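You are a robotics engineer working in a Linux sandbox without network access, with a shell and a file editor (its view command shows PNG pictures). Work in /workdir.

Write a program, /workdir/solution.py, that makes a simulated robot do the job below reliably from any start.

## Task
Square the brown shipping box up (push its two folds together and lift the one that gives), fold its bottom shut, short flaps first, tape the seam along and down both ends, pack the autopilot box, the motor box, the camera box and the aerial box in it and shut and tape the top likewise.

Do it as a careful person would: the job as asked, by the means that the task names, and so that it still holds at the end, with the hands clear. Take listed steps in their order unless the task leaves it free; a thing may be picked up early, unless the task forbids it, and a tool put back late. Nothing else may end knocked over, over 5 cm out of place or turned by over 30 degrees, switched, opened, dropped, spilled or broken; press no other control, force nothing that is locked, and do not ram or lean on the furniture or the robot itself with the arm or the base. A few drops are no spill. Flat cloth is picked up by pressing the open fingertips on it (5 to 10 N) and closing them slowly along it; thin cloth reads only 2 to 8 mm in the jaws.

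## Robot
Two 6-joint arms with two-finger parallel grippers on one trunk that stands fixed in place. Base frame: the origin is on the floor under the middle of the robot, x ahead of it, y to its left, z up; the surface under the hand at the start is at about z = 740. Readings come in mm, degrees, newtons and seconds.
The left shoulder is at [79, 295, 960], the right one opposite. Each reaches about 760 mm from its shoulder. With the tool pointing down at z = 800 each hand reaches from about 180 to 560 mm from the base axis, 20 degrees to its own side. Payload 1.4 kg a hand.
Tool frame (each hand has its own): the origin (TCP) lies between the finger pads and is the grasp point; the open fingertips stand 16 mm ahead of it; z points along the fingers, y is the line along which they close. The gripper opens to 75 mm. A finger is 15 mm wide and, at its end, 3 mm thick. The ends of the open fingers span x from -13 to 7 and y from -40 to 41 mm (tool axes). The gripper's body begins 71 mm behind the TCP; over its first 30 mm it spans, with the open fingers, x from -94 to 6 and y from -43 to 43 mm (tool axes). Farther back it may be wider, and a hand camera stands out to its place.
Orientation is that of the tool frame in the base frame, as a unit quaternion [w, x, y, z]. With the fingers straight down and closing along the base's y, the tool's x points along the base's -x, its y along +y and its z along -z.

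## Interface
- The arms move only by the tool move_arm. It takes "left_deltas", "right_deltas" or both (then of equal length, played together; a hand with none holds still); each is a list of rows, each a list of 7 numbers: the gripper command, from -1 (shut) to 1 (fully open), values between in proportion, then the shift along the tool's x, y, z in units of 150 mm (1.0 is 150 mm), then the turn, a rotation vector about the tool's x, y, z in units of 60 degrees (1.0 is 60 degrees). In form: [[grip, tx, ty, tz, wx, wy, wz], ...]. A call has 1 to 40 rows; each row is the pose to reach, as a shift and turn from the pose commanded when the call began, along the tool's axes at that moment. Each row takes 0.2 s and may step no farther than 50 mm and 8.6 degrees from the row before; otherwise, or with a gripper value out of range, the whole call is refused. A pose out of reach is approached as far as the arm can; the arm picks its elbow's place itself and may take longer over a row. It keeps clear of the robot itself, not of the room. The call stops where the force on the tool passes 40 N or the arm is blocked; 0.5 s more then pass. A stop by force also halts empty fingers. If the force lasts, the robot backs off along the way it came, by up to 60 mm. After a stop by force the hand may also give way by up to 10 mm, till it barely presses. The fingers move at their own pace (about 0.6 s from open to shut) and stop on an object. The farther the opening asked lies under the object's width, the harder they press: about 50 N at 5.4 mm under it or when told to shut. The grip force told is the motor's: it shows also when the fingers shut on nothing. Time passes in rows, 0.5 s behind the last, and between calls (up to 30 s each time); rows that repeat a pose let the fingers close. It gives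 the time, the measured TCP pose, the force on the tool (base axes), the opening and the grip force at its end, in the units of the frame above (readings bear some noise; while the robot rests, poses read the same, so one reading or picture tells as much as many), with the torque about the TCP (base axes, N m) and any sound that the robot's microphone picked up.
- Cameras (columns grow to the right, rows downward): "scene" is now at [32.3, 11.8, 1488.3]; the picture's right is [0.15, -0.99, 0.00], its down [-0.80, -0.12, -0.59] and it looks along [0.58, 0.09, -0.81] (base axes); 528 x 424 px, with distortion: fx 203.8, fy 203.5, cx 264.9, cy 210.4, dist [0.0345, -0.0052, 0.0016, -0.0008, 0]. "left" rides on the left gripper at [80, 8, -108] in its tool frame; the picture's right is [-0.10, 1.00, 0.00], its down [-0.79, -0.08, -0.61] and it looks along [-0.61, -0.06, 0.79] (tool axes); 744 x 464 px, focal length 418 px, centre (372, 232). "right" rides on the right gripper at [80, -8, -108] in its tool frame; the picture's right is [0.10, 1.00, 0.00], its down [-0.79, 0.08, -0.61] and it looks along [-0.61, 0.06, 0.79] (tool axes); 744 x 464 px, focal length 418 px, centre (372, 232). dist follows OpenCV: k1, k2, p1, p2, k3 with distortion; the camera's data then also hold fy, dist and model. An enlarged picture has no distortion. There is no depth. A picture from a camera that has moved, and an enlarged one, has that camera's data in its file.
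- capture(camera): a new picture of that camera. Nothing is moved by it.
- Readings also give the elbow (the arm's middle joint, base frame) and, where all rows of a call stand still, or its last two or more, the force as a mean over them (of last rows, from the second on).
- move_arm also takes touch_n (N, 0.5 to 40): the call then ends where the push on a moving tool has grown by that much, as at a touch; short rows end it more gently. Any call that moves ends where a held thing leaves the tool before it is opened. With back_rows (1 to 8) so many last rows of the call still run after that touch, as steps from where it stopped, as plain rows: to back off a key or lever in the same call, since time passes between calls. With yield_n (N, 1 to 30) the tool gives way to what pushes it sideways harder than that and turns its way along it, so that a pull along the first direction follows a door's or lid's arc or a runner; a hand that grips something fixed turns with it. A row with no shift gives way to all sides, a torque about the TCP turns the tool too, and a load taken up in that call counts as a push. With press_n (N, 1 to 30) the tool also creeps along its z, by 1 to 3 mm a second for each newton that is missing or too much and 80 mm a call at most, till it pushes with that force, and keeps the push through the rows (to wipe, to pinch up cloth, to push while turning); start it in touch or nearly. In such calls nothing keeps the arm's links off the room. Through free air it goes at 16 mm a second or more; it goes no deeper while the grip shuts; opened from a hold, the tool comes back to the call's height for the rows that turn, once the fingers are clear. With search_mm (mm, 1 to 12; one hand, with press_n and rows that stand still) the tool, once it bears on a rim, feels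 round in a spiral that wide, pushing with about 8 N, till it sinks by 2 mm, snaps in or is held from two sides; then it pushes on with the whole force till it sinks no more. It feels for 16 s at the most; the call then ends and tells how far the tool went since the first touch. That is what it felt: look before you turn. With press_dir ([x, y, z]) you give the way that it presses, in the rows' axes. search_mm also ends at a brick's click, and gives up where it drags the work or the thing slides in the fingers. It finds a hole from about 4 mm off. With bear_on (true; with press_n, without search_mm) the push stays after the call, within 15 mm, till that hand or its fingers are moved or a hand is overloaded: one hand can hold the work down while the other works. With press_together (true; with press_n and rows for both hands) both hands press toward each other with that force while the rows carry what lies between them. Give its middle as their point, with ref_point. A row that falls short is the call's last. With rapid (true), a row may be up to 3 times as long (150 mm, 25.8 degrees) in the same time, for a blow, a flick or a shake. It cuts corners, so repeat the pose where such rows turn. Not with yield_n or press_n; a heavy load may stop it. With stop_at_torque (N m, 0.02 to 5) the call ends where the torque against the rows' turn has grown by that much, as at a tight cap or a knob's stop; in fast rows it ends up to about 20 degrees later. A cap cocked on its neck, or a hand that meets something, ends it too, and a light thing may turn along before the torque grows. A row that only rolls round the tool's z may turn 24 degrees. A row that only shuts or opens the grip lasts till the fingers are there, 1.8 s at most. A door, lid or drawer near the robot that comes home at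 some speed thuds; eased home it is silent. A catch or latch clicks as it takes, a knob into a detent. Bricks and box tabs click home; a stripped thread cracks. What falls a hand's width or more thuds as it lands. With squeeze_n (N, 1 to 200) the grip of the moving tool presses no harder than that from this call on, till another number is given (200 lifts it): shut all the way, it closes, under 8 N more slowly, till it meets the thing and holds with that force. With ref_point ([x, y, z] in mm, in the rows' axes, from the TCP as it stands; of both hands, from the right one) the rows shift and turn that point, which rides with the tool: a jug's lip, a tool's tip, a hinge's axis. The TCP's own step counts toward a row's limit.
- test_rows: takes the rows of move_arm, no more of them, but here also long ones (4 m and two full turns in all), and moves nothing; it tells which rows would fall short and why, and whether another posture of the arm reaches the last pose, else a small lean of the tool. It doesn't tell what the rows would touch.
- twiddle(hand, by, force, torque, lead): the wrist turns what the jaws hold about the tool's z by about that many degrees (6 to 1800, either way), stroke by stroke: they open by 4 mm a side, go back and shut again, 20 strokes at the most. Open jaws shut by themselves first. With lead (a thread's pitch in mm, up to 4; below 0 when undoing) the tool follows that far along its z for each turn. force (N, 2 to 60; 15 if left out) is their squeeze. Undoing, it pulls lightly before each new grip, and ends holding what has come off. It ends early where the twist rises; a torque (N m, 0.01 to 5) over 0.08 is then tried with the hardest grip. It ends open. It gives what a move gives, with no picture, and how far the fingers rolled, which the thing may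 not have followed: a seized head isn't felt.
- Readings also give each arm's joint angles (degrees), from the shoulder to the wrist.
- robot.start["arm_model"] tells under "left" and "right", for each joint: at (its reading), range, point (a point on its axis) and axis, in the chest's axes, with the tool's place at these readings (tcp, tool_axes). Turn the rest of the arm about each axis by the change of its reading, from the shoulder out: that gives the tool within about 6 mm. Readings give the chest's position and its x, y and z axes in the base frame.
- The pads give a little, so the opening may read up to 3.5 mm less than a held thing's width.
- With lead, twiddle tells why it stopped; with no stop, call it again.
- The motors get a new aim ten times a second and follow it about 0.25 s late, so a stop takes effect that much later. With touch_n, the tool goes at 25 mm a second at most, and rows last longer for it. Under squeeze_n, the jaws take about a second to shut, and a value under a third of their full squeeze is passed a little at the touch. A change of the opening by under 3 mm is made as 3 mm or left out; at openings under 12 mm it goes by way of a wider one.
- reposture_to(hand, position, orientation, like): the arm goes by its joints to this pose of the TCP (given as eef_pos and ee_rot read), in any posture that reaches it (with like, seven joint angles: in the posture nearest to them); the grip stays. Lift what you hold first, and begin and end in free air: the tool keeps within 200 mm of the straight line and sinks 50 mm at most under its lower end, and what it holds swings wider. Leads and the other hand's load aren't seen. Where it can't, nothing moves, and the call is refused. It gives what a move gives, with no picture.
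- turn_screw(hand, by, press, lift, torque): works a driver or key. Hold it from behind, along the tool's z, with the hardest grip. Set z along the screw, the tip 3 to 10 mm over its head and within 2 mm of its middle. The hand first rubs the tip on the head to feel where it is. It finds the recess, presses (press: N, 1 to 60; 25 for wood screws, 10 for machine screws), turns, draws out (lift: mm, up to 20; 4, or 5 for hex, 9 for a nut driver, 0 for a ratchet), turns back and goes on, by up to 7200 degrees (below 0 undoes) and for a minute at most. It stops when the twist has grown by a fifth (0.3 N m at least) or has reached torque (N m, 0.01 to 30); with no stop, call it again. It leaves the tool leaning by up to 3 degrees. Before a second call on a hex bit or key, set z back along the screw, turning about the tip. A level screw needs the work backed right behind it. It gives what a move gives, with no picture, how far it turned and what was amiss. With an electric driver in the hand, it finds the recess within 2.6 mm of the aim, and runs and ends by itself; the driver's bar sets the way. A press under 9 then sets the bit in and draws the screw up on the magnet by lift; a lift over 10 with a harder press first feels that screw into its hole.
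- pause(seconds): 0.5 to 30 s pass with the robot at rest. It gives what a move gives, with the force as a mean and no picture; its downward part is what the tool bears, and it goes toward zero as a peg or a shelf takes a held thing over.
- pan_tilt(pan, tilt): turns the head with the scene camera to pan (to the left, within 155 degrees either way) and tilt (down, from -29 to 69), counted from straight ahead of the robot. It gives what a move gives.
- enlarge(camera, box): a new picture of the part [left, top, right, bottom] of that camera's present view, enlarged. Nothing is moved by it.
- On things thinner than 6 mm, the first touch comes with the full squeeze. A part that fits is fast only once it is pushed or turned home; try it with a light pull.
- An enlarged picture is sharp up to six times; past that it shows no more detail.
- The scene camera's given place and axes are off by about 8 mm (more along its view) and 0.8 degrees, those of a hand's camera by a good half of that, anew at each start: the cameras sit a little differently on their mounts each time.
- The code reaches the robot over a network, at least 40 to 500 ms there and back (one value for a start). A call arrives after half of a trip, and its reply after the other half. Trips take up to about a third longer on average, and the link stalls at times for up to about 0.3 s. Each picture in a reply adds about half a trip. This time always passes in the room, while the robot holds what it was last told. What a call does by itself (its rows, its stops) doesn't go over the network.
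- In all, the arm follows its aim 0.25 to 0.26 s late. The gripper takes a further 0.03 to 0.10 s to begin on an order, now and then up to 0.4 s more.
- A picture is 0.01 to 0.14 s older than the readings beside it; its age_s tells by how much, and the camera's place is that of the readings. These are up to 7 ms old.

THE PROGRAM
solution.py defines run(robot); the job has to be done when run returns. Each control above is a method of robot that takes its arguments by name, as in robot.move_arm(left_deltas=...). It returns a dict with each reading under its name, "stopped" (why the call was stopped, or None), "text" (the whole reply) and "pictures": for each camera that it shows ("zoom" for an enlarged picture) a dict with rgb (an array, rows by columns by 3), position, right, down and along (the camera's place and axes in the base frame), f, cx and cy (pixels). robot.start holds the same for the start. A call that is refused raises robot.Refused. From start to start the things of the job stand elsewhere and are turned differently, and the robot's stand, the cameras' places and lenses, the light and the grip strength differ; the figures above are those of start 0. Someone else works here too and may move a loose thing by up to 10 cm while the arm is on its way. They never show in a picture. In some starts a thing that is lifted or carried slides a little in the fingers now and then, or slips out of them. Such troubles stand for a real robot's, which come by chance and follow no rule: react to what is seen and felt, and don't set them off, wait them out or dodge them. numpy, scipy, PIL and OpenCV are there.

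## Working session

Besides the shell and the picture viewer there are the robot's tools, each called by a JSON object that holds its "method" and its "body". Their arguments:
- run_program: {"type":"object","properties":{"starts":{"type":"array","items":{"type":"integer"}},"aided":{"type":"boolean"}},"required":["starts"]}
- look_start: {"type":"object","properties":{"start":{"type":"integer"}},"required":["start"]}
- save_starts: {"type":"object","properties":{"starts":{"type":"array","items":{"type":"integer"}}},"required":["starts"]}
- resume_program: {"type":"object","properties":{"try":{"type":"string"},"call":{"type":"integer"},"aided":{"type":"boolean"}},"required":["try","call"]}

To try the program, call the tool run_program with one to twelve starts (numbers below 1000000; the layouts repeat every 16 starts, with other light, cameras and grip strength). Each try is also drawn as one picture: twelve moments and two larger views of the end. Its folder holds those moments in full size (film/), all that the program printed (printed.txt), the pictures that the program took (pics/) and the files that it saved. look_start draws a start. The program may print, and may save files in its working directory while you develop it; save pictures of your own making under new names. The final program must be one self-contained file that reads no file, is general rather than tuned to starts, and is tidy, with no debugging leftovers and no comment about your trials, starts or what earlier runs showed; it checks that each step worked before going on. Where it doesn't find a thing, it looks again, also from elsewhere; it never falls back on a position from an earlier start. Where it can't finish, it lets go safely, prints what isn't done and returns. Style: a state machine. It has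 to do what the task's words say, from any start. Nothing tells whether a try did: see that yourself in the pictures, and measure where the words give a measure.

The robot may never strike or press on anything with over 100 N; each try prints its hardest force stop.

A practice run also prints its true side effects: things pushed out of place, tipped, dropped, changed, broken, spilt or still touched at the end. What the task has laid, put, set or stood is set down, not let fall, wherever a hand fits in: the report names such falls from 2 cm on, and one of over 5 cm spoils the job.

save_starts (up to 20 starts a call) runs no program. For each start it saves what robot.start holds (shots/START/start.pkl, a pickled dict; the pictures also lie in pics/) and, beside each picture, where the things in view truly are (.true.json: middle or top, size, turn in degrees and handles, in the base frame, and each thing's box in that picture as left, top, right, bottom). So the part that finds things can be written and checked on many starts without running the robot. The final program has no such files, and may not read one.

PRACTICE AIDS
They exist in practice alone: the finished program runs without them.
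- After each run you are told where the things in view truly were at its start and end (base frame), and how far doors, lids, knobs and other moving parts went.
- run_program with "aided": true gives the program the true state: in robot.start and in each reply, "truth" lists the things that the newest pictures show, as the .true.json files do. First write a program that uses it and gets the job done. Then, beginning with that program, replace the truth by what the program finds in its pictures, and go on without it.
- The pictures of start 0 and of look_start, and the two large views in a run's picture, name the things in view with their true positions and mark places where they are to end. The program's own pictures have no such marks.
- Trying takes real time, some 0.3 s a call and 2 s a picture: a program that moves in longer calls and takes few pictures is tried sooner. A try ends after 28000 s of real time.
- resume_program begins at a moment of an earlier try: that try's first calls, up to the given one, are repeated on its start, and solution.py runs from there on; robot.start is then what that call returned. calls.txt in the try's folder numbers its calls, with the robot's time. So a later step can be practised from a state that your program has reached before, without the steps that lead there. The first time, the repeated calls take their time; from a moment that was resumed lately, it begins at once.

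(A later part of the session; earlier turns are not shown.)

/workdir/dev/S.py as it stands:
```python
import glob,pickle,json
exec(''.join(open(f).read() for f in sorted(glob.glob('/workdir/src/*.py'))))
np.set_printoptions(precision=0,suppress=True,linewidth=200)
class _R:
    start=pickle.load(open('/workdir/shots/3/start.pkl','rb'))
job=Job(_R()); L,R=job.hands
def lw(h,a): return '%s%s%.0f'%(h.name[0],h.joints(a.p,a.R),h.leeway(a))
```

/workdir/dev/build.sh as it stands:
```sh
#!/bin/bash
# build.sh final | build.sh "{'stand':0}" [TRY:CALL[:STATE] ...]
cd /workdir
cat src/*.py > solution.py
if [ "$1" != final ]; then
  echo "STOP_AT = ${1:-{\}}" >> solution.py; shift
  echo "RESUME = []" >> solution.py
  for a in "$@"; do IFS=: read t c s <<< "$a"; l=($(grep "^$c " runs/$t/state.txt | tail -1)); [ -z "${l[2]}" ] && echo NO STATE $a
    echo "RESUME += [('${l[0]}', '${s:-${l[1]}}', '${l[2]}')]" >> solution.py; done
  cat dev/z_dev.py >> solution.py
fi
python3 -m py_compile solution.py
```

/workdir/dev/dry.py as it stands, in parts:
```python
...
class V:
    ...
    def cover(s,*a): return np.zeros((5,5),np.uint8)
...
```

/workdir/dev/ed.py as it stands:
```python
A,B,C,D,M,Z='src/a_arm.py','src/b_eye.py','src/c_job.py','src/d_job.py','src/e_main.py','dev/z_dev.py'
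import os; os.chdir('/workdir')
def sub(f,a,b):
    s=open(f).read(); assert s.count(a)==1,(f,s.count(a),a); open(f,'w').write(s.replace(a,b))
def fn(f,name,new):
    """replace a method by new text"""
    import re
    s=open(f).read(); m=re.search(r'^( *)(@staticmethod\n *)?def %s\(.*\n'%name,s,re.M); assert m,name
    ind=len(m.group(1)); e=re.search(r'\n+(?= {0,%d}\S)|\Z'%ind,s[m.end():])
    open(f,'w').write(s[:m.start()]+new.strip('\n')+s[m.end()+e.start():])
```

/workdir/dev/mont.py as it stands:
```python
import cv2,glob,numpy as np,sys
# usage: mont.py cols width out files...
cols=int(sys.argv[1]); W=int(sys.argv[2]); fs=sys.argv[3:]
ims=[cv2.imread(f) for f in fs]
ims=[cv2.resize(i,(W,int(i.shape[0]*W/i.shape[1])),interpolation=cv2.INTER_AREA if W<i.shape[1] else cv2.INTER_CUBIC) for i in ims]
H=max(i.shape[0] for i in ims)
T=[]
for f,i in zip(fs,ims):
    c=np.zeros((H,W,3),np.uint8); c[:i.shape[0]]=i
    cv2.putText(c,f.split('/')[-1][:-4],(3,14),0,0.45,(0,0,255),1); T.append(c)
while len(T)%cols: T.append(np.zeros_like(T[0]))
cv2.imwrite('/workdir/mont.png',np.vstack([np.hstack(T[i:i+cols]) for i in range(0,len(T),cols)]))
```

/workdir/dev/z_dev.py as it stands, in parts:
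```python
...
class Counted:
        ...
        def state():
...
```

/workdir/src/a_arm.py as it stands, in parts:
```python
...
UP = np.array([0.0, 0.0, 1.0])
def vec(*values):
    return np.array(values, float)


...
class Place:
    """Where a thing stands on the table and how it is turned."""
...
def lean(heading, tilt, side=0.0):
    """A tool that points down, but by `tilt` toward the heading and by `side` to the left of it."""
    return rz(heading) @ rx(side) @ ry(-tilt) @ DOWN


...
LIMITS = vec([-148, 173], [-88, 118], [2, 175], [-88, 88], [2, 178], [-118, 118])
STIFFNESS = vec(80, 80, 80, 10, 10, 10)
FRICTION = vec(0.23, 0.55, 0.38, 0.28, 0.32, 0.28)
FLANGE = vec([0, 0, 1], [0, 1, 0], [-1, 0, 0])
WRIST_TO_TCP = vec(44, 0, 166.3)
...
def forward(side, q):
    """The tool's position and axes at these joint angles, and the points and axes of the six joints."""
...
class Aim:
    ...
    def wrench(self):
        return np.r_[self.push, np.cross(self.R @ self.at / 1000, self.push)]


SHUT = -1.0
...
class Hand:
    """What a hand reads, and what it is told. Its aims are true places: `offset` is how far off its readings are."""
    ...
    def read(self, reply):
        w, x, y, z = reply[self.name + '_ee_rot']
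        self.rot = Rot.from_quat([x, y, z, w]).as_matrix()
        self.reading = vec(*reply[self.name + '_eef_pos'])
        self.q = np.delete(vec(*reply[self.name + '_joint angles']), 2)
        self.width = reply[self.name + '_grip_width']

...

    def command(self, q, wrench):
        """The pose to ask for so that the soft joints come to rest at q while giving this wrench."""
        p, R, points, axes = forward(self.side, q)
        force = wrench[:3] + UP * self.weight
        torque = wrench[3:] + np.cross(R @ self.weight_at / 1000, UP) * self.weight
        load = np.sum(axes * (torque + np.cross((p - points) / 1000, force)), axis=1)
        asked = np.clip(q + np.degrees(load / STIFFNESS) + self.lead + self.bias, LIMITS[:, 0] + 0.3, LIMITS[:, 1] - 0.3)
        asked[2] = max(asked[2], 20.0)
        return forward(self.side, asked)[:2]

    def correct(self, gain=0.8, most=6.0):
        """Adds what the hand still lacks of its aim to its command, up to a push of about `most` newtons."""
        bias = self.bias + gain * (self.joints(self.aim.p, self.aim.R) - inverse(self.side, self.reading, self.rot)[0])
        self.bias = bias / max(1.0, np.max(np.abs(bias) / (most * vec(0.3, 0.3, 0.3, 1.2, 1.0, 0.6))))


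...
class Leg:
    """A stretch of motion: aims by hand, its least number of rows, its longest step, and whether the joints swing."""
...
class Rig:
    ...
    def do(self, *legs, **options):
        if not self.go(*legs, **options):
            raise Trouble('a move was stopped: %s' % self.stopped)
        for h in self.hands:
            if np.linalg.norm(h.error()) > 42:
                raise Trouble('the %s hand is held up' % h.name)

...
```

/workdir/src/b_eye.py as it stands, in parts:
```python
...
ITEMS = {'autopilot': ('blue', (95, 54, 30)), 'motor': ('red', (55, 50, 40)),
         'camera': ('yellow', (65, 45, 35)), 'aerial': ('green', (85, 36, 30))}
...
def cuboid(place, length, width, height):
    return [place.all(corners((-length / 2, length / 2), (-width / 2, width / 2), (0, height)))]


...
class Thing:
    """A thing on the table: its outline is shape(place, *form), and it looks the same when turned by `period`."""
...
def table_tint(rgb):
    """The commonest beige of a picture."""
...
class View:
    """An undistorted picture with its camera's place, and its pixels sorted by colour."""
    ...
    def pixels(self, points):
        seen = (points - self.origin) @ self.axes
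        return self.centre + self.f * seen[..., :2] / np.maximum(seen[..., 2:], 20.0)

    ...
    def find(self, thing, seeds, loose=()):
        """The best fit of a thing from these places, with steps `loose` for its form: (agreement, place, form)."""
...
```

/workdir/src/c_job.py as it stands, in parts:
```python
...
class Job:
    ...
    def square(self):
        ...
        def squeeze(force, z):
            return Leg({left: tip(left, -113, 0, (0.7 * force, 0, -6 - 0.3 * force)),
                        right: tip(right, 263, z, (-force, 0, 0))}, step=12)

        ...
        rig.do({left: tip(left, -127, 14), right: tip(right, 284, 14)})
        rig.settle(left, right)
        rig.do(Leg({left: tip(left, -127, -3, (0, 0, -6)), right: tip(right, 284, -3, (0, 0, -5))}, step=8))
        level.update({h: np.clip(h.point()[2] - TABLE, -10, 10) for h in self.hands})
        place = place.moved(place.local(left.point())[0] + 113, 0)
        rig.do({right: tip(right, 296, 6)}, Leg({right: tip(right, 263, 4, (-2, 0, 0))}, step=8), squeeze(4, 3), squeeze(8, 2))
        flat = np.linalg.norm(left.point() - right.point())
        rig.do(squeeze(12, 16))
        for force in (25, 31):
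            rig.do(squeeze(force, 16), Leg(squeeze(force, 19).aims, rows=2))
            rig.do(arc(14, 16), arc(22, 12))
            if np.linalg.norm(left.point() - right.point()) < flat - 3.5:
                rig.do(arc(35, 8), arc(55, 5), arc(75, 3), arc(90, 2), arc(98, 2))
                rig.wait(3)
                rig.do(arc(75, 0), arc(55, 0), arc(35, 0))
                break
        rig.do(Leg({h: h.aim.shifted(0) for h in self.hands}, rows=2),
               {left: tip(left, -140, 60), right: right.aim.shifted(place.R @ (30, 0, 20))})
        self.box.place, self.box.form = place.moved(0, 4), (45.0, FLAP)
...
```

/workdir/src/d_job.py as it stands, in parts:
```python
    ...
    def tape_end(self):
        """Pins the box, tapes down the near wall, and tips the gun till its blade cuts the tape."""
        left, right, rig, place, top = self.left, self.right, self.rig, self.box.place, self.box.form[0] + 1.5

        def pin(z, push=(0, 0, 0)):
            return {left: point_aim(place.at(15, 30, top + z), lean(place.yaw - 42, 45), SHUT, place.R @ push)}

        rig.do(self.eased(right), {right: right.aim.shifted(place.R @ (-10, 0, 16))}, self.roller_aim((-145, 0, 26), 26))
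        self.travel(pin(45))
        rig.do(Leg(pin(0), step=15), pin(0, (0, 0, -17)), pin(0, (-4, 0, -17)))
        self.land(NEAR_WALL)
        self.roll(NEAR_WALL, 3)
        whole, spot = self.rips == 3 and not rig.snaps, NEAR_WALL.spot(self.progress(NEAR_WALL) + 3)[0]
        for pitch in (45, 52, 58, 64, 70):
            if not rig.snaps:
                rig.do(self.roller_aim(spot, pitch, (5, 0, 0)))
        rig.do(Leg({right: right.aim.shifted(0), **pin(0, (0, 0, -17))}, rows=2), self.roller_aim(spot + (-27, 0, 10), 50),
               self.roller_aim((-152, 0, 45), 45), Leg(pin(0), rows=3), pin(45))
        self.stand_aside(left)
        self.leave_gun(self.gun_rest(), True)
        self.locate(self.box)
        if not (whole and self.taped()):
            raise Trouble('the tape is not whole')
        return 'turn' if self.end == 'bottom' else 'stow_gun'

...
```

```bash
cd /workdir; for f in runs/05[3-7]*/log.txt; do grep -q "== square" $f && { echo $f; awk '/== square/{p=1} /== overbend|== drag|== stand/{p=0} p' $f | grep -v "stand_aside" | cut -c1-190; }; done | head -70; cat runs/028_start*/log.txt | cut -c1-250 | head -20
```

```text
runs/055_start13/log.txt
== square #69 t90
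 .square:1032 #70 t94 L[451 81 777] e[-1 -2 -3] F[-5 0 2] w0 R[466 -329 780] e[3 -1 0] F[-6 1 1] w0 
 .square:1033 #71 t95 L[452 80 752] e[-1 -3 -2] F[0 0 1] w0 R[464 -329 753] e[1 -1 -1] F[1 0 2] w0 
 .settle:423 #72 t95 L[452 82 752] e[0 -1 -2] F[-2 0 1] w0 
 .square:1035 #73 t97 L[448 85 740] e[-5 2 3] F[-4 2 10] w0 R[462 -328 738] e[-1 -1 1] F[0 0 8] w0 
 .square:1038 #74 t99 L[447 82 741] e[-5 -2 1] F[2 5 9] w0 R[459 -287 739] e[-3 4 -1] F[-3 -9 2] w0 
 .square:1039 #75 t103 L[446 85 741] e[-6 0 1] F[-1 5 10] w0 R[462 -260 818] e[1 8 0] F[0 -7 0] w0 
 .square:1041 #76 t106 L[447 86 741] e[-5 1 1] F[-2 1 5] w0 R[457 -125 871] e[-1 0 2] F[-4 -4 0] w0 
 .square:1043 #78 t113 L[447 86 741] e[-5 1 1] F[-1 1 3] w0 R[462 -270 820] e[1 -1 2] F[-1 2 1] w0 
 .square:1044 #79 t114 L[451 114 798] e[0 3 -1] F[-3 0 0] w0 R[462 -299 835] e[-1 -1 -3] F[0 1 -2] w0 
== check_square #79 t114
 see #81 shipping ok [0.9] (458 -28 273) [44 76] err(-4 -1 0) 
runs/055_start3/log.txt
== square #92 t145
 .square:1032 #93 t149 L[457 77 781] e[1 1 1] F[-5 1 1] w0 R[463 -334 781] e[-1 0 1] F[-1 0 -1] w0 
 .square:1033 #94 t150 L[455 77 753] e[-1 0 -1] F[0 0 1] w0 R[463 -334 754] e[0 0 0] F[1 0 1] w0 
 .square:1035 #95 t151 L[450 80 739] e[-6 3 2] F[-2 3 11] w0 R[461 -333 740] e[-3 1 3] F[0 0 9] w0 
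 .square:1038 #96 t154 L[450 79 740] e[-6 -1 1] F[-5 5 10] w0 R[460 -292 742] e[-3 3 0] F[-2 -8 0] w0 
 .square:1039 #97 t158 L[452 84 740] e[-4 3 1] F[-2 6 9] w0 R[464 -266 818] e[1 7 0] F[0 -6 0] w0 
 .square:1041 #98 t161 L[453 85 740] e[-3 4 2] F[-1 3 7] w0 R[459 -129 871] e[-1 0 2] F[1 -2 2] w0 
 .square:1043 #100 t168 L[453 85 740] e[-3 4 2] F[-3 2 4] w0 R[463 -272 819] e[0 0 1] F[1 0 1] w0 
 .square:1044 #101 t170 L[454 107 797] e[-1 -1 -2] F[-1 -1 -1] w0 R[461 -303 834] e[-2 0 -4] F[3 0 -2] w0 
== check_square #101 t170
 see #103 shipping ok [0.82] (466 -22 272) [42 76] err(3 4 0) 
runs/055_start9/log.txt
== square #124 t202
 .square:1032 #125 t205 L[451 79 780] e[3 -1 0] F[-5 1 0] w0 R[462 -333 783] e[0 -1 3] F[-2 0 2] w0 
 .square:1033 #126 t206 L[449 79 754] e[1 0 0] F[1 -1 2] w0 R[463 -332 757] e[1 -1 3] F[0 0 1] w0 
 .settle:423 #127 t207 R[459 -331 751] e[-3 0 -3] F[-6 0 1] w0 
 .settle:423 #128 t207 R[460 -332 752] e[-2 -1 -2] F[-4 0 1] w0 
 .settle:423 #129 t208 R[463 -331 753] e[1 0 -1] F[1 0 -1] w0 
 .square:1035 #130 t209 L[446 81 741] e[-2 2 4] F[-2 2 10] w0 R[465 -331 739] e[3 0 2] F[0 1 7] w0 
 .square:1038 #131 t212 L[445 80 743] e[-2 -2 1] F[-2 5 8] w0 R[462 -291 745] e[1 3 3] F[-1 -8 1] w0 
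 .square:1039 #132 t216 L[445 80 743] e[-2 -2 1] F[1 5 9] w0 R[467 -280 823] e[7 -9 5] F[-2 -11 1] w0 
 .square:1041 #133 t219 L[445 84 744] e[0 0 0] F[0 1 1] w0 R[462 -199 890] e[0 0 0] F[0 -2 1] w0 STOP stopped in row 13 (right hand): the force on the tool passed its limit at 40 N (the read
!! Trouble a move was stopped: stopped in row 13 (right hand): the force on the tool passed its limit at 40 N (the readings are from after the stop); the commanded pose is now the measured o
 .let_go:1410 #134 t220 L[445 84 744] e[0 0 0] F[0 2 1] w0 R[462 -199 890] e[0 0 0] F[0 -2 2] w0 
== end #134 t220
   B[480.0, -45.0, 742.0] y-90.0 t0; back wall=178.0 left wall=2.0 
35 -3 14 dz [ 2.4 -1.4] L [-9.9  0.8] R [357.9   4.4]  12:2.0(-11,1|355,8) 16:2.0(-12,1|351,10) 20:2.0(-14,1|346,11) 24:6.1(-13,2|344,14) 
28 -3 14 dz [ 2.2 -1.3] L [-9.5  0.7] R [358.6   2. ]  12:2.0(-9,1|356,8) 16:2.0(-9,1|353,12) 20:2.0(-10,1|349,14) 24:6.5(-12,1|344,14) 
42 -3 14 dz [ 8.  -1.4] L [7.4 3.7] R [343.7   3.5]  12:2.0(9,4|342,5) 16:2.0(14,5|333,9) 20:2.0(21,7|314,11) 24:2.0(30,9|291,13) 28:2.0(39,11|271,15) 
50 -3 14 dz [ 8.  -1.3] L [-6.9 14.2] R [363.9   7.5]  12:2.0(-6,14|362,9) 16:2.0(-5,15|360,9) 20:2.0(-5,15|358,10) 24:2.0(-4,17|367,9) stopped in row 2 (right hand): the arm was blocked (hand on something outside); the commanded pose is now the meas
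   B[433.0, -64.0, 742.0] y-90.0 t0; back wall=178.0 left wall=2.0 
35 -3 14 dz [-0.1 -0.4] L [-15.5   0.7] R [352.6   0.8]  12:2.0(-15,1|351,11) 16:2.0(-15,1|349,13) 20:2.0(-14,1|348,14) 24:7.1(-14,1|345,14) 
28 -3 14 dz [-0.2 -0.5] L [-15.2   0.6] R [353.2   2.1]  12:2.0(-14,1|352,9) 16:2.0(-14,1|350,11) 20:2.0(-13,1|349,12) 24:2.0(-12,1|348,13) 28:7.1(-12,1|346,15) 
42 -3 14 dz [ 8.  -0.4] L [11.1  3.5] R [340.6   2.9]  12:2.0(15,1|335,9) 16:2.0(15,2|334,10) 20:2.0(17,3|331,12) 24:2.0(37,9|282,18) 28:2.0(39,11|268,20) 
50 -3 14 dz [4. 0.] L [-14.8  -4.2] R [357.4   7.3]  12:2.0(-15,-5|355,9) 16:2.0(-16,-5|352,10) 20:3.0(-17,-5|349,10) 24:3.3(-18,-4|346,11) 28:3.5(-19,-4|343,12) 
35 -3 5 dz [-1.5  0.6] L [-14.8   0.6] R [357.2   7.6]  12:2.0(-15,1|356,8) 16:2.0(-15,0|353,8) 20:2.0(-15,1|351,8) 24:2.2(-15,0|349,9) 28:2.4(-14,1|347,9) 
20 -3 14 dz [-1.3  0.6] L [-13.5   0.4] R [358.8   8.4]  12:2.0(-13,0|357,11) 16:2.0(-12,0|356,11) 20:2.0(-11,0|355,12) 24:2.0(-10,0|353,12) 28:2.0(-17,2|361,13) stopped in row 3 (right hand): the arm was blocked (hand on something outside); the comm
   B[432.0, -5.0, 742.0] y-74.0 t0; back wall=178.0 left wall=2.0 
35 -3 14 dz [-1.2 -2.1] L [-14.5   0.7] R [350.9   1.7]  12:2.0(-14,1|348,7) 16:2.0(-14,1|345,11) 20:2.0(-15,1|342,13) 24:7.1(-15,1|339,14) 
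28 -3 14 dz [-1.2 -2.3] L [-14.8   0.5] R [349.1   1.9]  12:2.0(-14,1|347,7) 16:2.0(-14,1|345,9) 20:2.0(-13,1|342,12) 24:6.5(-13,1|340,13) 
42 -3 14 dz [-1.6 -1.8] L [-13.1   0.7] R [350.8   2.3]  12:2.0(-14,1|347,7) 16:2.0(-13,1|345,10) 20:2.0(-13,1|343,13) 24:7.0(-14,1|340,14) 
50 -3 14 dz [ 1.6 -2.4] L [-8.3  0.9] R [355.7   1.5]  12:2.0(-9,1|353,6) 16:2.0(-9,0|350,8) 20:2.0(-9,0|348,11) 24:6.6(-9,-1|344,14) 
35 -3 5 dz [-1.8 -2.2] L [-16.1   0.9] R [346.9   1.5]  12:2.0(-16,1|344,2) 16:2.0(-16,1|342,2) 20:2.0(-16,2|339,3) 24:2.6(-17,1|336,4) 28:2.9(-16,2|334,4) 
20 -3 14 dz [-1.4 -2. ] L [-13.4   0.5] R [346.9   5.8]  12:2.0(-13,1|345,8) 16:2.0(-12,1|343,9) 20:2.0(-12,1|341,10) 24:2.0(-11,1|339,11) 28:2.0(-11,1|336,12) 
35 8 14 dz [-1.  -2.1] L [-7.6 -0.2] R [353.6   2.3]  12:2.0(-8,-0|351,8) 16:2.0(-7,0|349,11) 20:2.0(-7,0|347,13) 24:2.0(-7,0|344,14) 28:2.0(-7,0|342,14) 
```

```bash
cd /workdir
python3 - <<'E'
exec(open('/workdir/dev/ed.py').read())
fn(A,'command','''
    def command(self, q, wrench):
        """The pose to ask for so that the soft joints come to rest at q while giving this wrench, or most of it."""
        p, R, points, axes = forward(self.side, q)
        for share in np.arange(1.0, 0.0, -0.03):
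            force = share * wrench[:3] + UP * self.weight
            torque = share * wrench[3:] + np.cross(R @ self.weight_at / 1000, UP) * self.weight
            load = np.sum(axes * (torque + np.cross((p - points) / 1000, force)), axis=1)
            asked = np.clip(q + np.degrees(load / STIFFNESS) + self.lead + self.bias, LIMITS[:, 0] + 0.3, LIMITS[:, 1] - 0.3)
            asked[2] = max(asked[2], 20.0)
            pose = forward(self.side, asked)[:2]
            if np.linalg.norm(pose[0] - p) < MOST_BEND:
                break
        return pose
''')
sub(A,"FLANGE = vec(","MOST_BEND = 126.0\nFLANGE = vec(")
sub(D,"lean(place.yaw - 42, 45), SHUT, place.R @ push)","lean(place.yaw - 42, 34), SHUT, place.R @ push)")
sub(D,"pin(0, (0, 0, -17)), pin(0, (-4, 0, -17)))","pin(0, (0, 0, -15)), pin(0, (-3, 0, -15)))")
sub(D,"**pin(0, (0, 0, -17))}","**pin(0, (0, 0, -15))}")
sub(C,'''        for force in (25, 31):
            rig.do(squeeze(force, 16), Leg(squeeze(force, 19).aims, rows=2))
''','''        for lift in (16, 24):
            rig.do(squeeze(26, lift), Leg(squeeze(26, lift + 3).aims, rows=2))
''')
E
dev/build.sh "{'!':0}"; python3 dev/dry.py 3 x| cut -c1-300;  dev/build.sh "{'!':0,'short_flaps':0}" 063_start3:278
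```

```text
(('square', 'bottom', 'right'), (126, 26, [7, 0, 0, -1, -26, 6]))
(('overbend', 'bottom', 'left'), (82, 10, [0, 4, 2, 10, -1, -2]))
(('hold', 'bottom', 'left'), (125, 18, [0, 6, 5, 13, -1, 0]))
(('tape_seam', 'bottom', 'left'), (102, 14, [0, 5, 4, 10, -1, 0]))
(('tape_end', 'bottom', 'left'), (101, 15, [0, 5, 4, 11, 3, 0]))
(('hold', 'top', 'left'), (123, 18, [0, 6, 4, 11, -1, 0]))
(('tape_seam', 'top', 'left'), (112, 14, [0, 6, 4, 10, -1, 0]))
(('tape_end', 'top', 'left'), (122, 15, [0, 6, 5, 11, 2, 0]))
3 cpu 6 t 718 calls 284 clear clear clear clear drag drag square cs overbend cs stand sh ready_gun swivel swivel lo hold tape tape_seam tape_end turn turn turn_over pack pack pack pack pack sh swivel swivel lo hold tape tape_seam tape_end stow_gun stow_gun finish
```

{"method": "resume_program", "body": {"try": "063_start3", "call": 278, "aided": true}}

```text
start 3: the program ran to its end; ended at 548 s after 35 calls; force stops 0; side effects: none; picture: runs/064_start3/film.png
truly, at the start (base frame, mm): brown shipping box middle [433.0, -64.0, 742.0], turned -90.0 degrees; autopilot box middle [334.0, 151.0, 755.0], turned 113.0 degrees; brown shipping box inside top [389.0, -64.0, 818.0], turned -90.0 degrees; motor box middle [576.0, 230.0, 760.0], turned 79.0 degrees; camera box middle [478.0, 144.0, 757.0], turned 5.0 degrees; aerial box middle [615.0, 132.0, 755.0], turned -86.0 degrees; brown shipping box front bottom flap middle [344.0, -64.0, 742.0], turned to 0.0 degrees (shut 90.0, open 0.0); brown shipping box left bottom flap middle [348.0, -29.0, 748.0], turned to 0.0 degrees (shut 90.0, open 0.0); brown shipping box back bottom flap middle [344.0, -214.0, 751.0], turned to 0.0 degrees (shut 90.0, open 0.0); brown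 shipping box left wall middle [433.0, -29.0, 748.0], turned to 2.0 degrees (shut 90.0, open 0.0); brown shipping box back wall middle [433.0, -214.0, 751.0], turned to 178.0 degrees (shut 90.0, open 0.0); brown shipping box left top flap middle [518.0, -29.0, 748.0], turned to 0.0 degrees (shut 90.0, open 0.0); brown shipping box front top flap middle [522.0, -64.0, 742.0], turned to 0.0 degrees (shut 90.0, open 0.0); brown shipping box back top flap middle [522.0, -214.0, 751.0], turned to 0.0 degrees (shut 90.0, open 0.0)
truly, at the end (base frame, mm): brown shipping box middle [417.0, -118.0, 866.0], turned -27.0 degrees; autopilot box middle [309.0, 259.0, 755.0], turned 91.0 degrees; brown shipping box inside top [452.0, -50.0, 911.0], turned -27.0 degrees; motor box middle [576.0, 230.0, 760.0], turned 79.0 degrees; camera box middle [310.0, 353.0, 757.0], turned -89.0 degrees; aerial box middle [394.0, 291.0, 755.0], turned 91.0 degrees; red tape gun middle [484.0, -445.0, 769.0], turned 49.0 degrees; brown shipping box front bottom flap middle [431.0, -91.0, 940.0], turned to 53.3 degrees (shut 90.0, open 0.0); brown shipping box front top flap middle [417.0, -118.0, 778.0], turned to 1.0 degrees (shut 90.0, open 0.0); brown shipping box right bottom flap middle [514.0, -83.0, 913.0], turned to 90.0 degrees (shut 90.0, open 0.0); brown shipping box left bottom flap middle [384.0, -13.0, 910.0], turned to 94.2 degrees (shut 90.0, open 0.0); brown shipping box right wall middle [549.0, -99.0, 866.0], turned to 92.3 degrees (shut 90.0, open 0.0); brown shipping box left wall middle [349.0, 2.0, 866.0], turned to 92.3 degrees (shut 90.0, open 0.0)
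truly, parts that move: brown shipping box front bottom flap turns from 90 (shut) to 0 (open) degrees: 0 at the start, 0 to 90.4 on the way, 53.3 at the end; brown shipping box left bottom flap turns from 90 (shut) to 0 (open) degrees: 0 at the start, 0 to 94.3 on the way, 94.2 at the end; brown shipping box back bottom flap turns from 90 (shut) to 0 (open) degrees: 0 at the start, 0 to 90.4 on the way, 53.3 at the end; brown shipping box left wall turns from 90 (shut) to 0 (open) degrees: 2 at the start, 2 to 92.4 on the way, 92.3 at the end; brown shipping box back wall turns from 90 (shut) to 0 (open) degrees: 178 at the start, 87.6 to 178 on the way, 87.7 at the end; brown shipping box left top flap turns from 90 (shut) to 0 (open) degrees: 0 at the start, 0 to 0.5 on the way, 0.4 at the end; brown shipping box front top flap turns from 90 (shut) to 0 (open) degrees: 0 at the start, 0 to 1.1 on the way, 1 at the end; brown shipping box back top flap turns from 90 (shut) to 0 (open) degrees: 0 at the start, 0 to 0 on the way, 0 at the end
```

```bash
cd /workdir; cat runs/064_start3/log.txt | cut -c1-200; python3 dev/mont.py 3 500 runs/064_start3/film/0[6-9]* runs/064_start3/film/1*
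```

```text
== tape_end #280 t480
 .tape_end:1487 #281 t483 R[312 28 948] e[-1 -3 3] r1 F[1 -1 -2] w22 
 .tape_end:1488 #282 t487 L[470 -18 965] e[1 -3 2] r0 F[2 -1 1] w0 
 .tape_end:1489 #283 t489 L[466 -22 919] e[-3 -6 1] r1 F[4 -2 16] w0 
 .land:1418 #284 t491 R[310 27 913] e[0 -5 4] r1 F[0 -1 -5] w22 
 roll #287 s-6 e [19 -11 6] d0 F [-6 0 -6] !rip land
 .land:1418 #288 t496 R[313 30 909] e[3 -2 -1] r0 F[0 -4 -4] w22 
 roll #290 s-1 e [2 1 1] d0 F [-8 0 -4] land
 roll #296 s15 e [1 1 2] d9 F [-9 1 -4] seek
 roll #297 s15 e [0 1 1] d-9 F [-8 2 -4] seek
 roll #298 s20 e [1 0 -1] d18 F [-10 2 -5] seek
 roll #299 s16 e [6 0 4] d-18 F [-9 2 -5] !rip seek
 roll #300 s20 e [6 1 5] d-18 F [-7 -1 -2] 
 roll #301 s25 e [0 3 4] d-18 F [-11 0 -2] !rip 
 .tape_end:1495 #302 t520 R[328 11 888] e[6 5 6] r1 F[-5 2 -7] w22 
 .tape_end:1495 #303 t521 R[331 16 894] e[8 10 13] r3 F[-6 1 -5] w22 !snap 
 .tape_end:1496 #304 t524 L[467 -18 963] e[-2 -3 0] r1 F[-6 4 -2] w0 R[299 25 968] e[0 7 4] r1 F[0 1 -4] w22 
 .leave_gun:1355 #307 t538 R[461 -477 801] e[-1 0 8] r1 F[-4 1 -3] w22 
 .leave_gun:1357 #309 t541 R[469 -477 763] e[7 0 9] r2 F[-4 2 0] w22 
 .leave_gun:1360 #310 t543 R[455 -490 815] e[1 -1 -7] r1 F[0 2 -1] w60 
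 see #312 shipping ok [0.86] (454 -47 -25) [177 90 90] err(2 3 2) front_b=53 leftW=92 left_b=94 right_b=90
 taped [0 0 0 0 0 0 0 0 0 0 0 0 0 0 1 0 0 0 0 0 0 0 0 0 0 1 1 0 0 0 0 0 0 0 0 0 0 0 0 0 0 0 0 0 0 0 0 0 0 0 0 7]
!! Trouble the tape is not whole [('tape_end', 1502)]
== end #313 t547
```

View /workdir/mont.png

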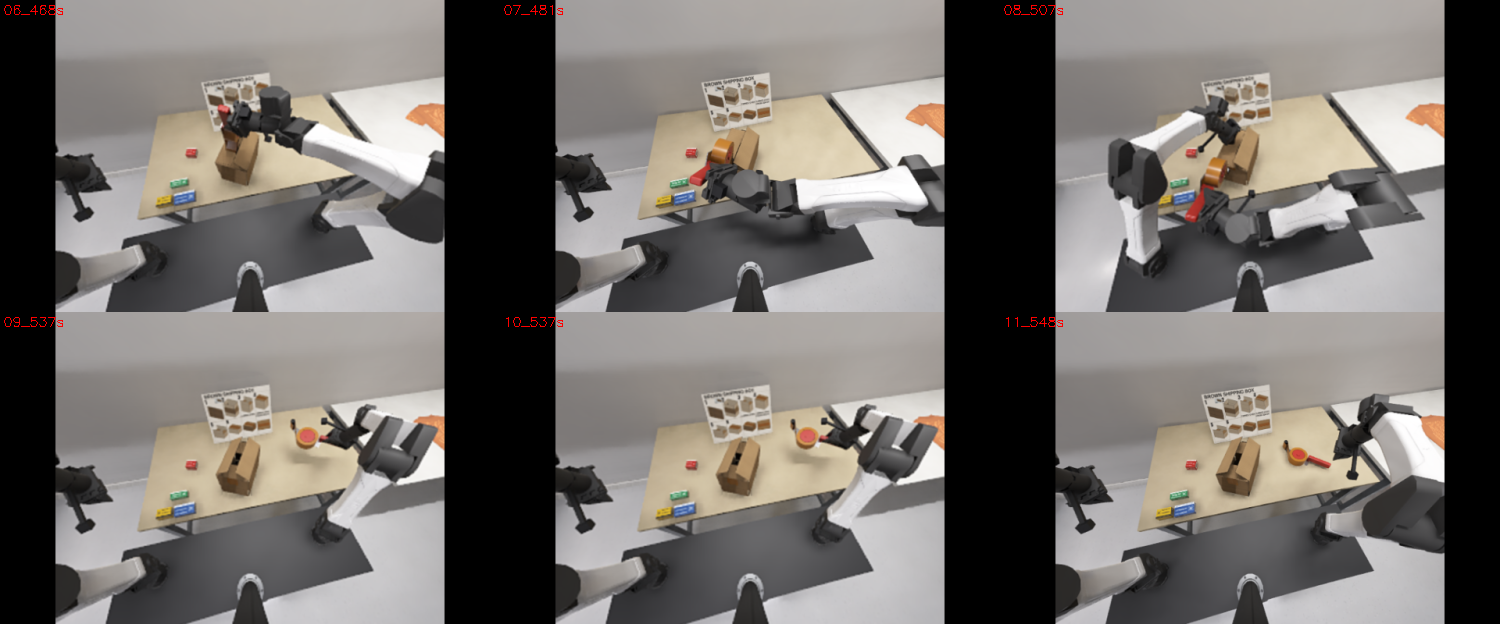

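```bash
cd /workdir; dev/build.sh "{'!':0,'short_flaps':0}" 061_start3:198; sed -i "s/^RESUME += \[('198'/RESUME += [('196'/" solution.py
```

```text
(no output)
```

{"method": "resume_program", "body": {"try": "060_start3", "call": 196, "aided": true}}

```text
start 3: the program ran to its end; ended at 582 s after 137 calls; force stops 0; side effects: none; picture: runs/065_start3/film.png
truly, at the start (base frame, mm): brown shipping box middle [433.0, -64.0, 742.0], turned -90.0 degrees; autopilot box middle [334.0, 151.0, 755.0], turned 113.0 degrees; brown shipping box inside top [389.0, -64.0, 818.0], turned -90.0 degrees; motor box middle [576.0, 230.0, 760.0], turned 79.0 degrees; camera box middle [478.0, 144.0, 757.0], turned 5.0 degrees; aerial box middle [615.0, 132.0, 755.0], turned -86.0 degrees; brown shipping box front bottom flap middle [344.0, -64.0, 742.0], turned to 0.0 degrees (shut 90.0, open 0.0); brown shipping box left bottom flap middle [348.0, -29.0, 748.0], turned to 0.0 degrees (shut 90.0, open 0.0); brown shipping box back bottom flap middle [344.0, -214.0, 751.0], turned to 0.0 degrees (shut 90.0, open 0.0); brown shipping box left wall middle [433.0, -29.0, 748.0], turned to 2.0 degrees (shut 90.0, open 0.0); brown shipping box back wall middle [433.0, -214.0, 751.0], turned to 178.0 degrees (shut 90.0, open 0.0); brown shipping box left top flap middle [518.0, -29.0, 748.0], turned to 0.0 degrees (shut 90.0, open 0.0); brown shipping box front top flap middle [522.0, -64.0, 742.0], turned to 0.0 degrees (shut 90.0, open 0.0); brown shipping box back top flap middle [522.0, -214.0, 751.0], turned to 0.0 degrees (shut 90.0, open 0.0)
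truly, at the end (base frame, mm): brown shipping box middle [463.0, 16.0, 792.0], turned -93.0 degrees; autopilot box middle [309.0, 259.0, 755.0], turned 91.0 degrees; motor box middle [576.0, 230.0, 760.0], turned 79.0 degrees; camera box middle [310.0, 353.0, 757.0], turned -89.0 degrees; aerial box middle [394.0, 291.0, 755.0], turned 91.0 degrees; brown shipping box left wall middle [393.0, 129.0, 792.0], turned to 87.5 degrees (shut 90.0, open 0.0); brown shipping box left top flap middle [393.0, 129.0, 877.0], turned to 0.4 degrees (shut 90.0, open 0.0); brown shipping box left bottom flap middle [392.0, 91.0, 747.0], turned to 91.4 degrees (shut 90.0, open 0.0); brown shipping box back wall middle [310.0, 19.0, 792.0], turned to 92.5 degrees (shut 90.0, open 0.0); brown shipping box back top flap middle [310.0, 19.0, 881.0], turned to 0.4 degrees (shut 90.0, open 0.0); brown shipping box back bottom flap middle [348.0, 16.0, 742.0], turned to 90.2 degrees (shut 90.0, open 0.0); brown shipping box front bottom flap middle [425.0, 19.0, 742.0], turned to 90.3 degrees (shut 90.0, open 0.0); red tape gun middle [475.0, -444.0, 769.0], turned 49.0 degrees; brown shipping box front top flap middle [463.0, 16.0, 881.0], turned to 1.2 degrees (shut 90.0, open 0.0); brown shipping box right top flap middle [381.0, -94.0, 877.0], turned to 0.0 degrees (shut 90.0, open 0.0); brown shipping box right bottom flap middle [381.0, -56.0, 746.0], turned to 90.0 degrees (shut 90.0, open 0.0)
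truly, parts that move: brown shipping box front bottom flap turns from 90 (shut) to 0 (open) degrees: 0 at the start, 0 to 90.4 on the way, 90.3 at the end; brown shipping box left bottom flap turns from 90 (shut) to 0 (open) degrees: 0 at the start, 0 to 94.3 on the way, 91.4 at the end; brown shipping box back bottom flap turns from 90 (shut) to 0 (open) degrees: 0 at the start, 0 to 90.4 on the way, 90.2 at the end; brown shipping box left wall turns from 90 (shut) to 0 (open) degrees: 2 at the start, 2 to 87.5 on the way, 87.5 at the end; brown shipping box back wall turns from 90 (shut) to 0 (open) degrees: 178 at the start, 92.5 to 178 on the way, 92.5 at the end; brown shipping box left top flap turns from 90 (shut) to 0 (open) degrees: 0 at the start, 0 to 0.5 on the way, 0.4 at the end; brown shipping box front top flap turns from 90 (shut) to 0 (open) degrees: 0 at the start, 0 to 1.4 on the way, 1.2 at the end; brown shipping box back top flap turns from 90 (shut) to 0 (open) degrees: 0 at the start, 0 to 0.4 on the way, 0.4 at the end
```

```bash
cd /workdir; awk '/== tape_end/{p=1} p' runs/065_start3/log.txt | cut -c1-200
```

```text
== tape_end #278 t480
 .tape_end:1487 #279 t482 R[312 32 946] e[-1 2 2] r0 F[0 -1 -2] w22 
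 .tape_end:1488 #280 t486 L[470 -16 965] e[1 -1 1] r0 F[-4 2 -1] w0 
 .tape_end:1489 #281 t488 L[464 -16 919] e[-5 0 1] r1 F[3 -1 15] w0 
 .land:1418 #282 t490 R[311 32 913] e[0 0 3] r1 F[0 1 -2] w22 
 roll #284 s-12 e [23 -14 12] d0 F [-6 2 -5] !rip land
 .land:1418 #285 t494 R[315 30 915] e[4 -2 5] r1 F[0 1 -2] w22 
 roll #288 s2 e [2 -3 -2] d0 F [-8 1 -3] land
 roll #290 s9 e [0 0 1] d0 F [-9 -1 -3] !rip 
 roll #294 s27 e [0 1 3] d0 F [-10 1 -3] !rip 
 .tape_end:1495 #295 t505 R[335 23 883] e[4 1 4] r1 F[-4 2 -8] w22 
 .tape_end:1495 #296 t506 R[335 26 884] e[5 4 5] r2 F[-4 5 -4] w22 !snap 
 .tape_end:1496 #297 t509 L[466 -17 962] e[-3 -2 -1] r1 F[-7 4 -3] w0 R[304 41 964] e[-3 7 1] r1 F[1 0 -6] w22 
 .leave_gun:1355 #300 t524 R[463 -478 800] e[1 -1 7] r1 F[2 -3 -3] w22 
 .leave_gun:1357 #302 t527 R[461 -476 754] e[-1 1 1] r0 F[0 0 -3] w22 
 .leave_gun:1360 #303 t529 R[453 -488 815] e[-1 1 -7] r1 F[-2 2 -1] w60 
 see #305 shipping ok [0.83] (449 -44 -25) [177 90 90] err(6 -1 2) back_b=90 front_b=90 leftW=88 left_b=94 right_b=91
 taped [9 9 9 9 9 9 9 9 9 9 9 9 9 9 9 9 9 9 9 9 9 9 9 9 9 9 9 9 9 9 9 9 9 9 9 9 9 9 9 9 9 9 9 9 9 9 9 9 9 9 9 9]
== turn #306 t533
 see #308 shipping ok [0.83] (447 -43 -25) [177 90 90] err(4 0 2) back_b=90 front_b=90 leftW=88 left_b=94 right_b=91
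 .turn:1185 #309 t539 L[529 31 940] e[-3 -3 -2] r0 F[-4 3 0] w0 R[330 -104 945] e[-1 1 3] r0 F[2 -1 1] w0 
 .turn:1186 #310 t543 L[562 -36 942] e[0 -1 0] r0 F[-4 1 -1] w0 R[317 -19 942] e[-1 0 0] r0 F[-1 0 -3] w0 
== turn #310 t543
 see #312 shipping ok [0.82] (446 -44 -66) [177 90 90] err(4 -1 -1) back_b=90 front_b=90 leftW=88 left_b=94 right_b=91
== turn_over #312 t547
 .turn_over:1208 #313 t551 L[335 62 890] e[-1 1 0] r0 F[1 1 2] w0 R[450 -195 889] e[-1 1 -1] r0 F[-5 2 0] w0 
 .turn_over:1209 #314 t552 L[340 52 830] e[0 -1 1] r0 F[1 1 3] w0 R[445 -186 830] e[-1 1 1] r0 F[0 0 2] w0 
 .turn_over:1211 #318 t557 L[347 34 828] e[0 -2 0] r0 F[-5 8 2] w0 R[440 -171 830] e[0 0 2] r1 F[4 -7 -1] w0 
 snap #319 pinned back_b=90 front_b=90 leftW=88 left_b=94 right_b=90 {'centre': [374.0, -77.0, 867.0], 'yaw': -65.0, 'tilt': 90}
 .turn_over:1213 #320 t561 L[352 133 912] e[-3 5 -6] r2 F[2 7 -3] w0 R[361 -97 924] e[6 1 6] r2 F[3 -8 1] w0 
 snap #321 hanging back_b=90 front_b=90 leftW=88 left_b=92 right_b=90 {'centre': [390.0, 21.0, 920.0], 'yaw': -90.0, 'tilt': 155}
 .turn_over:1216 #322 t564 L[430 128 894] e[4 0 4] r1 F[-3 8 -1] w0 R[436 -100 896] e[9 -2 7] r2 F[-4 -8 1] w0 
 snap #323 over back_b=90 front_b=90 leftW=88 left_b=92 right_b=90 {'centre': [465.0, 16.0, 886.0], 'yaw': -92.0, 'tilt': 135}
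 .turn_over:1218 #324 t568 L[449 129 829] e[1 1 0] r1 F[3 9 -1] w0 R[451 -97 833] e[3 1 4] r1 F[2 -8 -1] w0 
 snap #325 down back_b=90 front_b=90 leftW=88 left_b=92 right_b=90 {'centre': [463.0, 15.0, 798.0], 'yaw': -94.0, 'tilt': 90}
 .turn_over:1220 #326 t570 L[443 164 832] e[-5 1 -3] r1 F[0 -1 -2] w0 R[452 -134 836] e[4 -1 1] r0 F[2 1 -2] w0 
 see #328 shipping ok [0.81] (385 18 -93) [104 0 0] leftW=88 left_b=91
== pack #328 t573
 see #330 shipping ok [0.81] (385 16 -92) [104 0 0] 
 see #331 autopilot ok [0.94] (310 266 -89) err(1 7 0) 
 .pick:962 #332 t582 L[308 292 797] e[-2 0 0] r0 F[-1 1 1] w75 
 hand #333 autopilot [0.9] vs scene (-3 -24 -3) err(-2 -17 -3) z [0 -26 -97]
!! Moved the autopilot is no longer where it was [('pack', 1529), ('pick', 964), ('confirm2', 1695), ('confirm', 835)]
== end #333 t582
```

```bash
cd /workdir; ls runs/065_start3/pics | tail -8; f=$(ls runs/065_start3/pics/*left.png | tail -1); cat ${f%.png}.json | head -c 600; python3 dev/mont.py 2 700 $f $(ls runs/065_start3/pics/*zoom.png | tail -2 | head -1)
```

```text
376_zoom.json
376_zoom.png
378_zoom.json
378_zoom.png
379_zoom.json
379_zoom.png
382_left.json
382_left.png
{"position": [314.4, 399.7, 895.3], "right": [0.9971, -0.0731, 0.0187], "down": [-0.0591, -0.602, 0.7963], "along": [-0.047, -0.7951, -0.6047], "f": 417.5, "cx": 372.0, "cy": 232.0, "age_s": 0.086}
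```

View /workdir/mont.png

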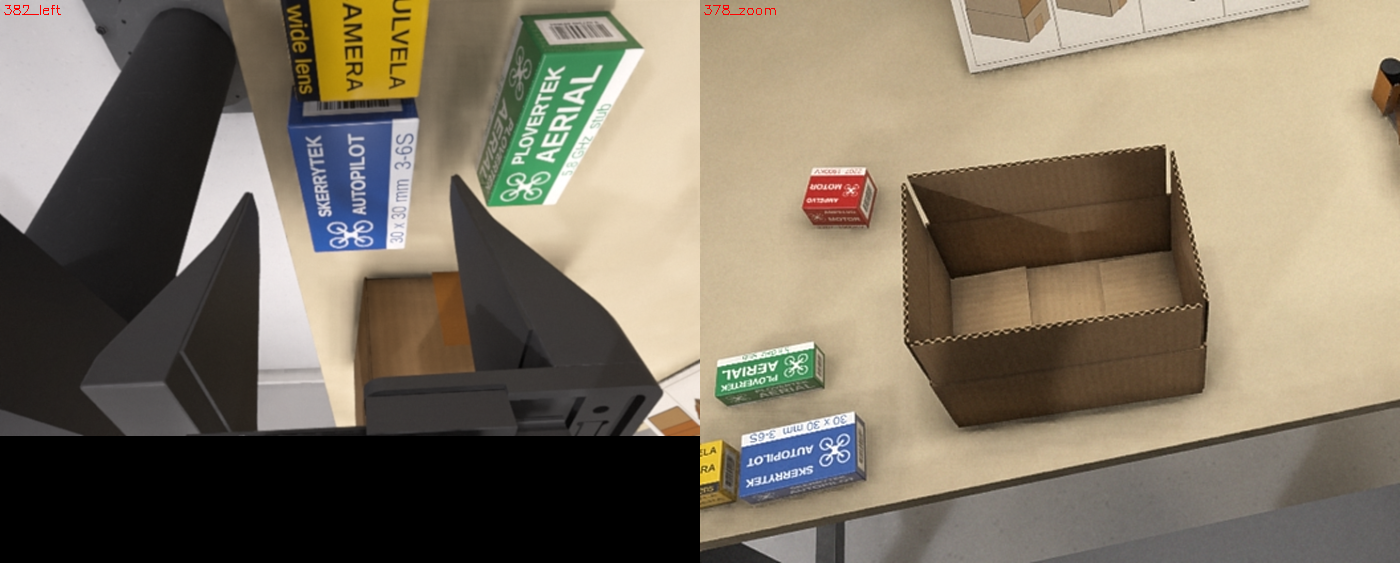

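```bash
cd /workdir; cat > dev/P.py <<'E'
exec(open('/workdir/dev/S.py').read())
from PIL import Image
np.set_printoptions(precision=1)
def pic(f):
    d=json.load(open(f[:-4]+'.json')); d['rgb']=np.array(Image.open(f).convert('RGB')); return d
def draw(v,d,solids,out='/workdir/mont.png'):
    im=d['rgb'].copy()
    for s in solids: cv2.polylines(im,[cv2.convexHull(np.int32(v.pixels(s)))],True,(255,0,255),1)
    Image.fromarray(im).save(out)
E
cat > /tmp/k.py <<'E'
exec(open('/workdir/dev/P.py').read())
d=pic('/workdir/runs/065_start3/pics/382_left.png'); v=View(d,table_tint(d['rgb']))
def cub(place,l,w,h,z): return [s+UP*z for s in cuboid(place,l,w,h)]
for name,tr in (('autopilot',(309,259,91)),('aerial',(394,291,91))):
  c,size=ITEMS[name]
  t=Thing(name,c,cub,size+(0,))
  for loose in ((),(0,0,0,8)):
    a,p,f=v.find(t,[Place(*tr)],loose); print(name,round(a,2),p.p[:2]-tr[:2],round(p.yaw-tr[2],1),f)
E
python3 /tmp/k.py; python3 - <<'E'
import pickle,zlib,base64
l=open('/workdir/runs/065_start3/state.txt').readlines()[-1].split()
print([h['offset'] for h in pickle.loads(zlib.decompress(base64.b64decode(l[2])))['hands']])
E
```

```text
autopilot 0.9 [ -0.8 -20.2] -2.5 (np.float64(95.0), np.float64(54.0), np.float64(30.0), np.float64(0.0))
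autopilot 0.91 [ -0.8 -23.7] -3.4 (np.float64(95.0), np.float64(54.0), np.float64(30.0), np.float64(-5.039999999999999))
aerial 0.8 [  0.  -22.7] -0.5 (np.float64(85.0), np.float64(36.0), np.float64(30.0), np.float64(0.0))
aerial 0.91 [  6.9 -27. ] -3.0 (np.float64(85.0), np.float64(36.0), np.float64(30.0), np.float64(-10.8))
[('nd', [-0.6976132815047471, 1.8818802962247552, -0.524828831176431], 'float64'), ('nd', [-0.001146624793913038, -1.6178400193596398, 0.8658349231054547], 'float64')]
```

```bash
cd /workdir; cat > /tmp/k.py <<'E'
exec(open('/workdir/dev/P.py').read())
d=pic('/workdir/runs/065_start3/pics/382_left.png'); v=View(d,table_tint(d['rgb']))
mount=np.column_stack([[-0.10,1,0],[-0.79,-0.08,-0.61],[-0.61,-0.06,0.79]]); U,_,Vt=np.linalg.svd(mount); mount=U@Vt
Rt=v.axes@mount.T; tcp=v.origin-Rt@(80,8,-108); print('tcp',tcp)
print([v.pixels(tcp+Rt@(x,y,16)) for x in (0,7,-3) for y in (38,-38)])
TR={'autopilot':(309,259,91),'aerial':(394,291,91),'camera':(310,353,-89)}
votes={n:v.votes(ITEMS[n][0],2.0) for n in TR}
o0,a0=v.origin.copy(),v.axes.copy()
def score(x):
    v.origin=o0+x[:3]; v.axes=Rot.from_rotvec(np.radians(x[3:])).as_matrix()@a0
    return sum(float((votes[n]*v.cover(cuboid(Place(*TR[n]),*ITEMS[n][1]))).sum()) for n in TR)
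from scipy.optimize import minimize
best=None
for x0 in ([0,20,0,0,0,0],[0,10,5,3,0,0],[0,10,-5,2,2,2]):
    r=minimize(lambda x:-score(x),np.array(x0,float),method='Nelder-Mead',options=dict(initial_simplex=np.array(x0)+np.r_[np.zeros((1,6)),np.diag([6,6,6,2,2,2.])],maxfev=1500))
    score(r.x); Rt2=v.axes@mount.T
    print(r.x,-r.fun,'tcp err',v.origin-Rt2@(80,8,-108)-tcp)
Image.fromarray(d['rgb'][140:260,220:540]).resize((1280,480),Image.BICUBIC).save('/workdir/mont.png')
E
python3 /tmp/k.py
```

```text
tcp [308.1 294.1 812. ]
[array([480.6, 188.3]), array([266.2, 206.5]), array([481.8, 170.7]), array([261.1, 189.9]), array([480.1, 195.6]), array([268.3, 213.3])]
[-5.5 19.1  3.1 -0.5  0.4  2.4] 36433.599609375 tcp err [-1.7 18.1  4.1]
[-4.2 19.5  5.4 -0.1  1.3  2.6] 36431.0009765625 tcp err [-1.3 19.1  5.8]
[-3.6 19.6  6.2  0.   1.7  2.9] 36346.7998046875 tcp err [-0.6 19.4  6.3]
```

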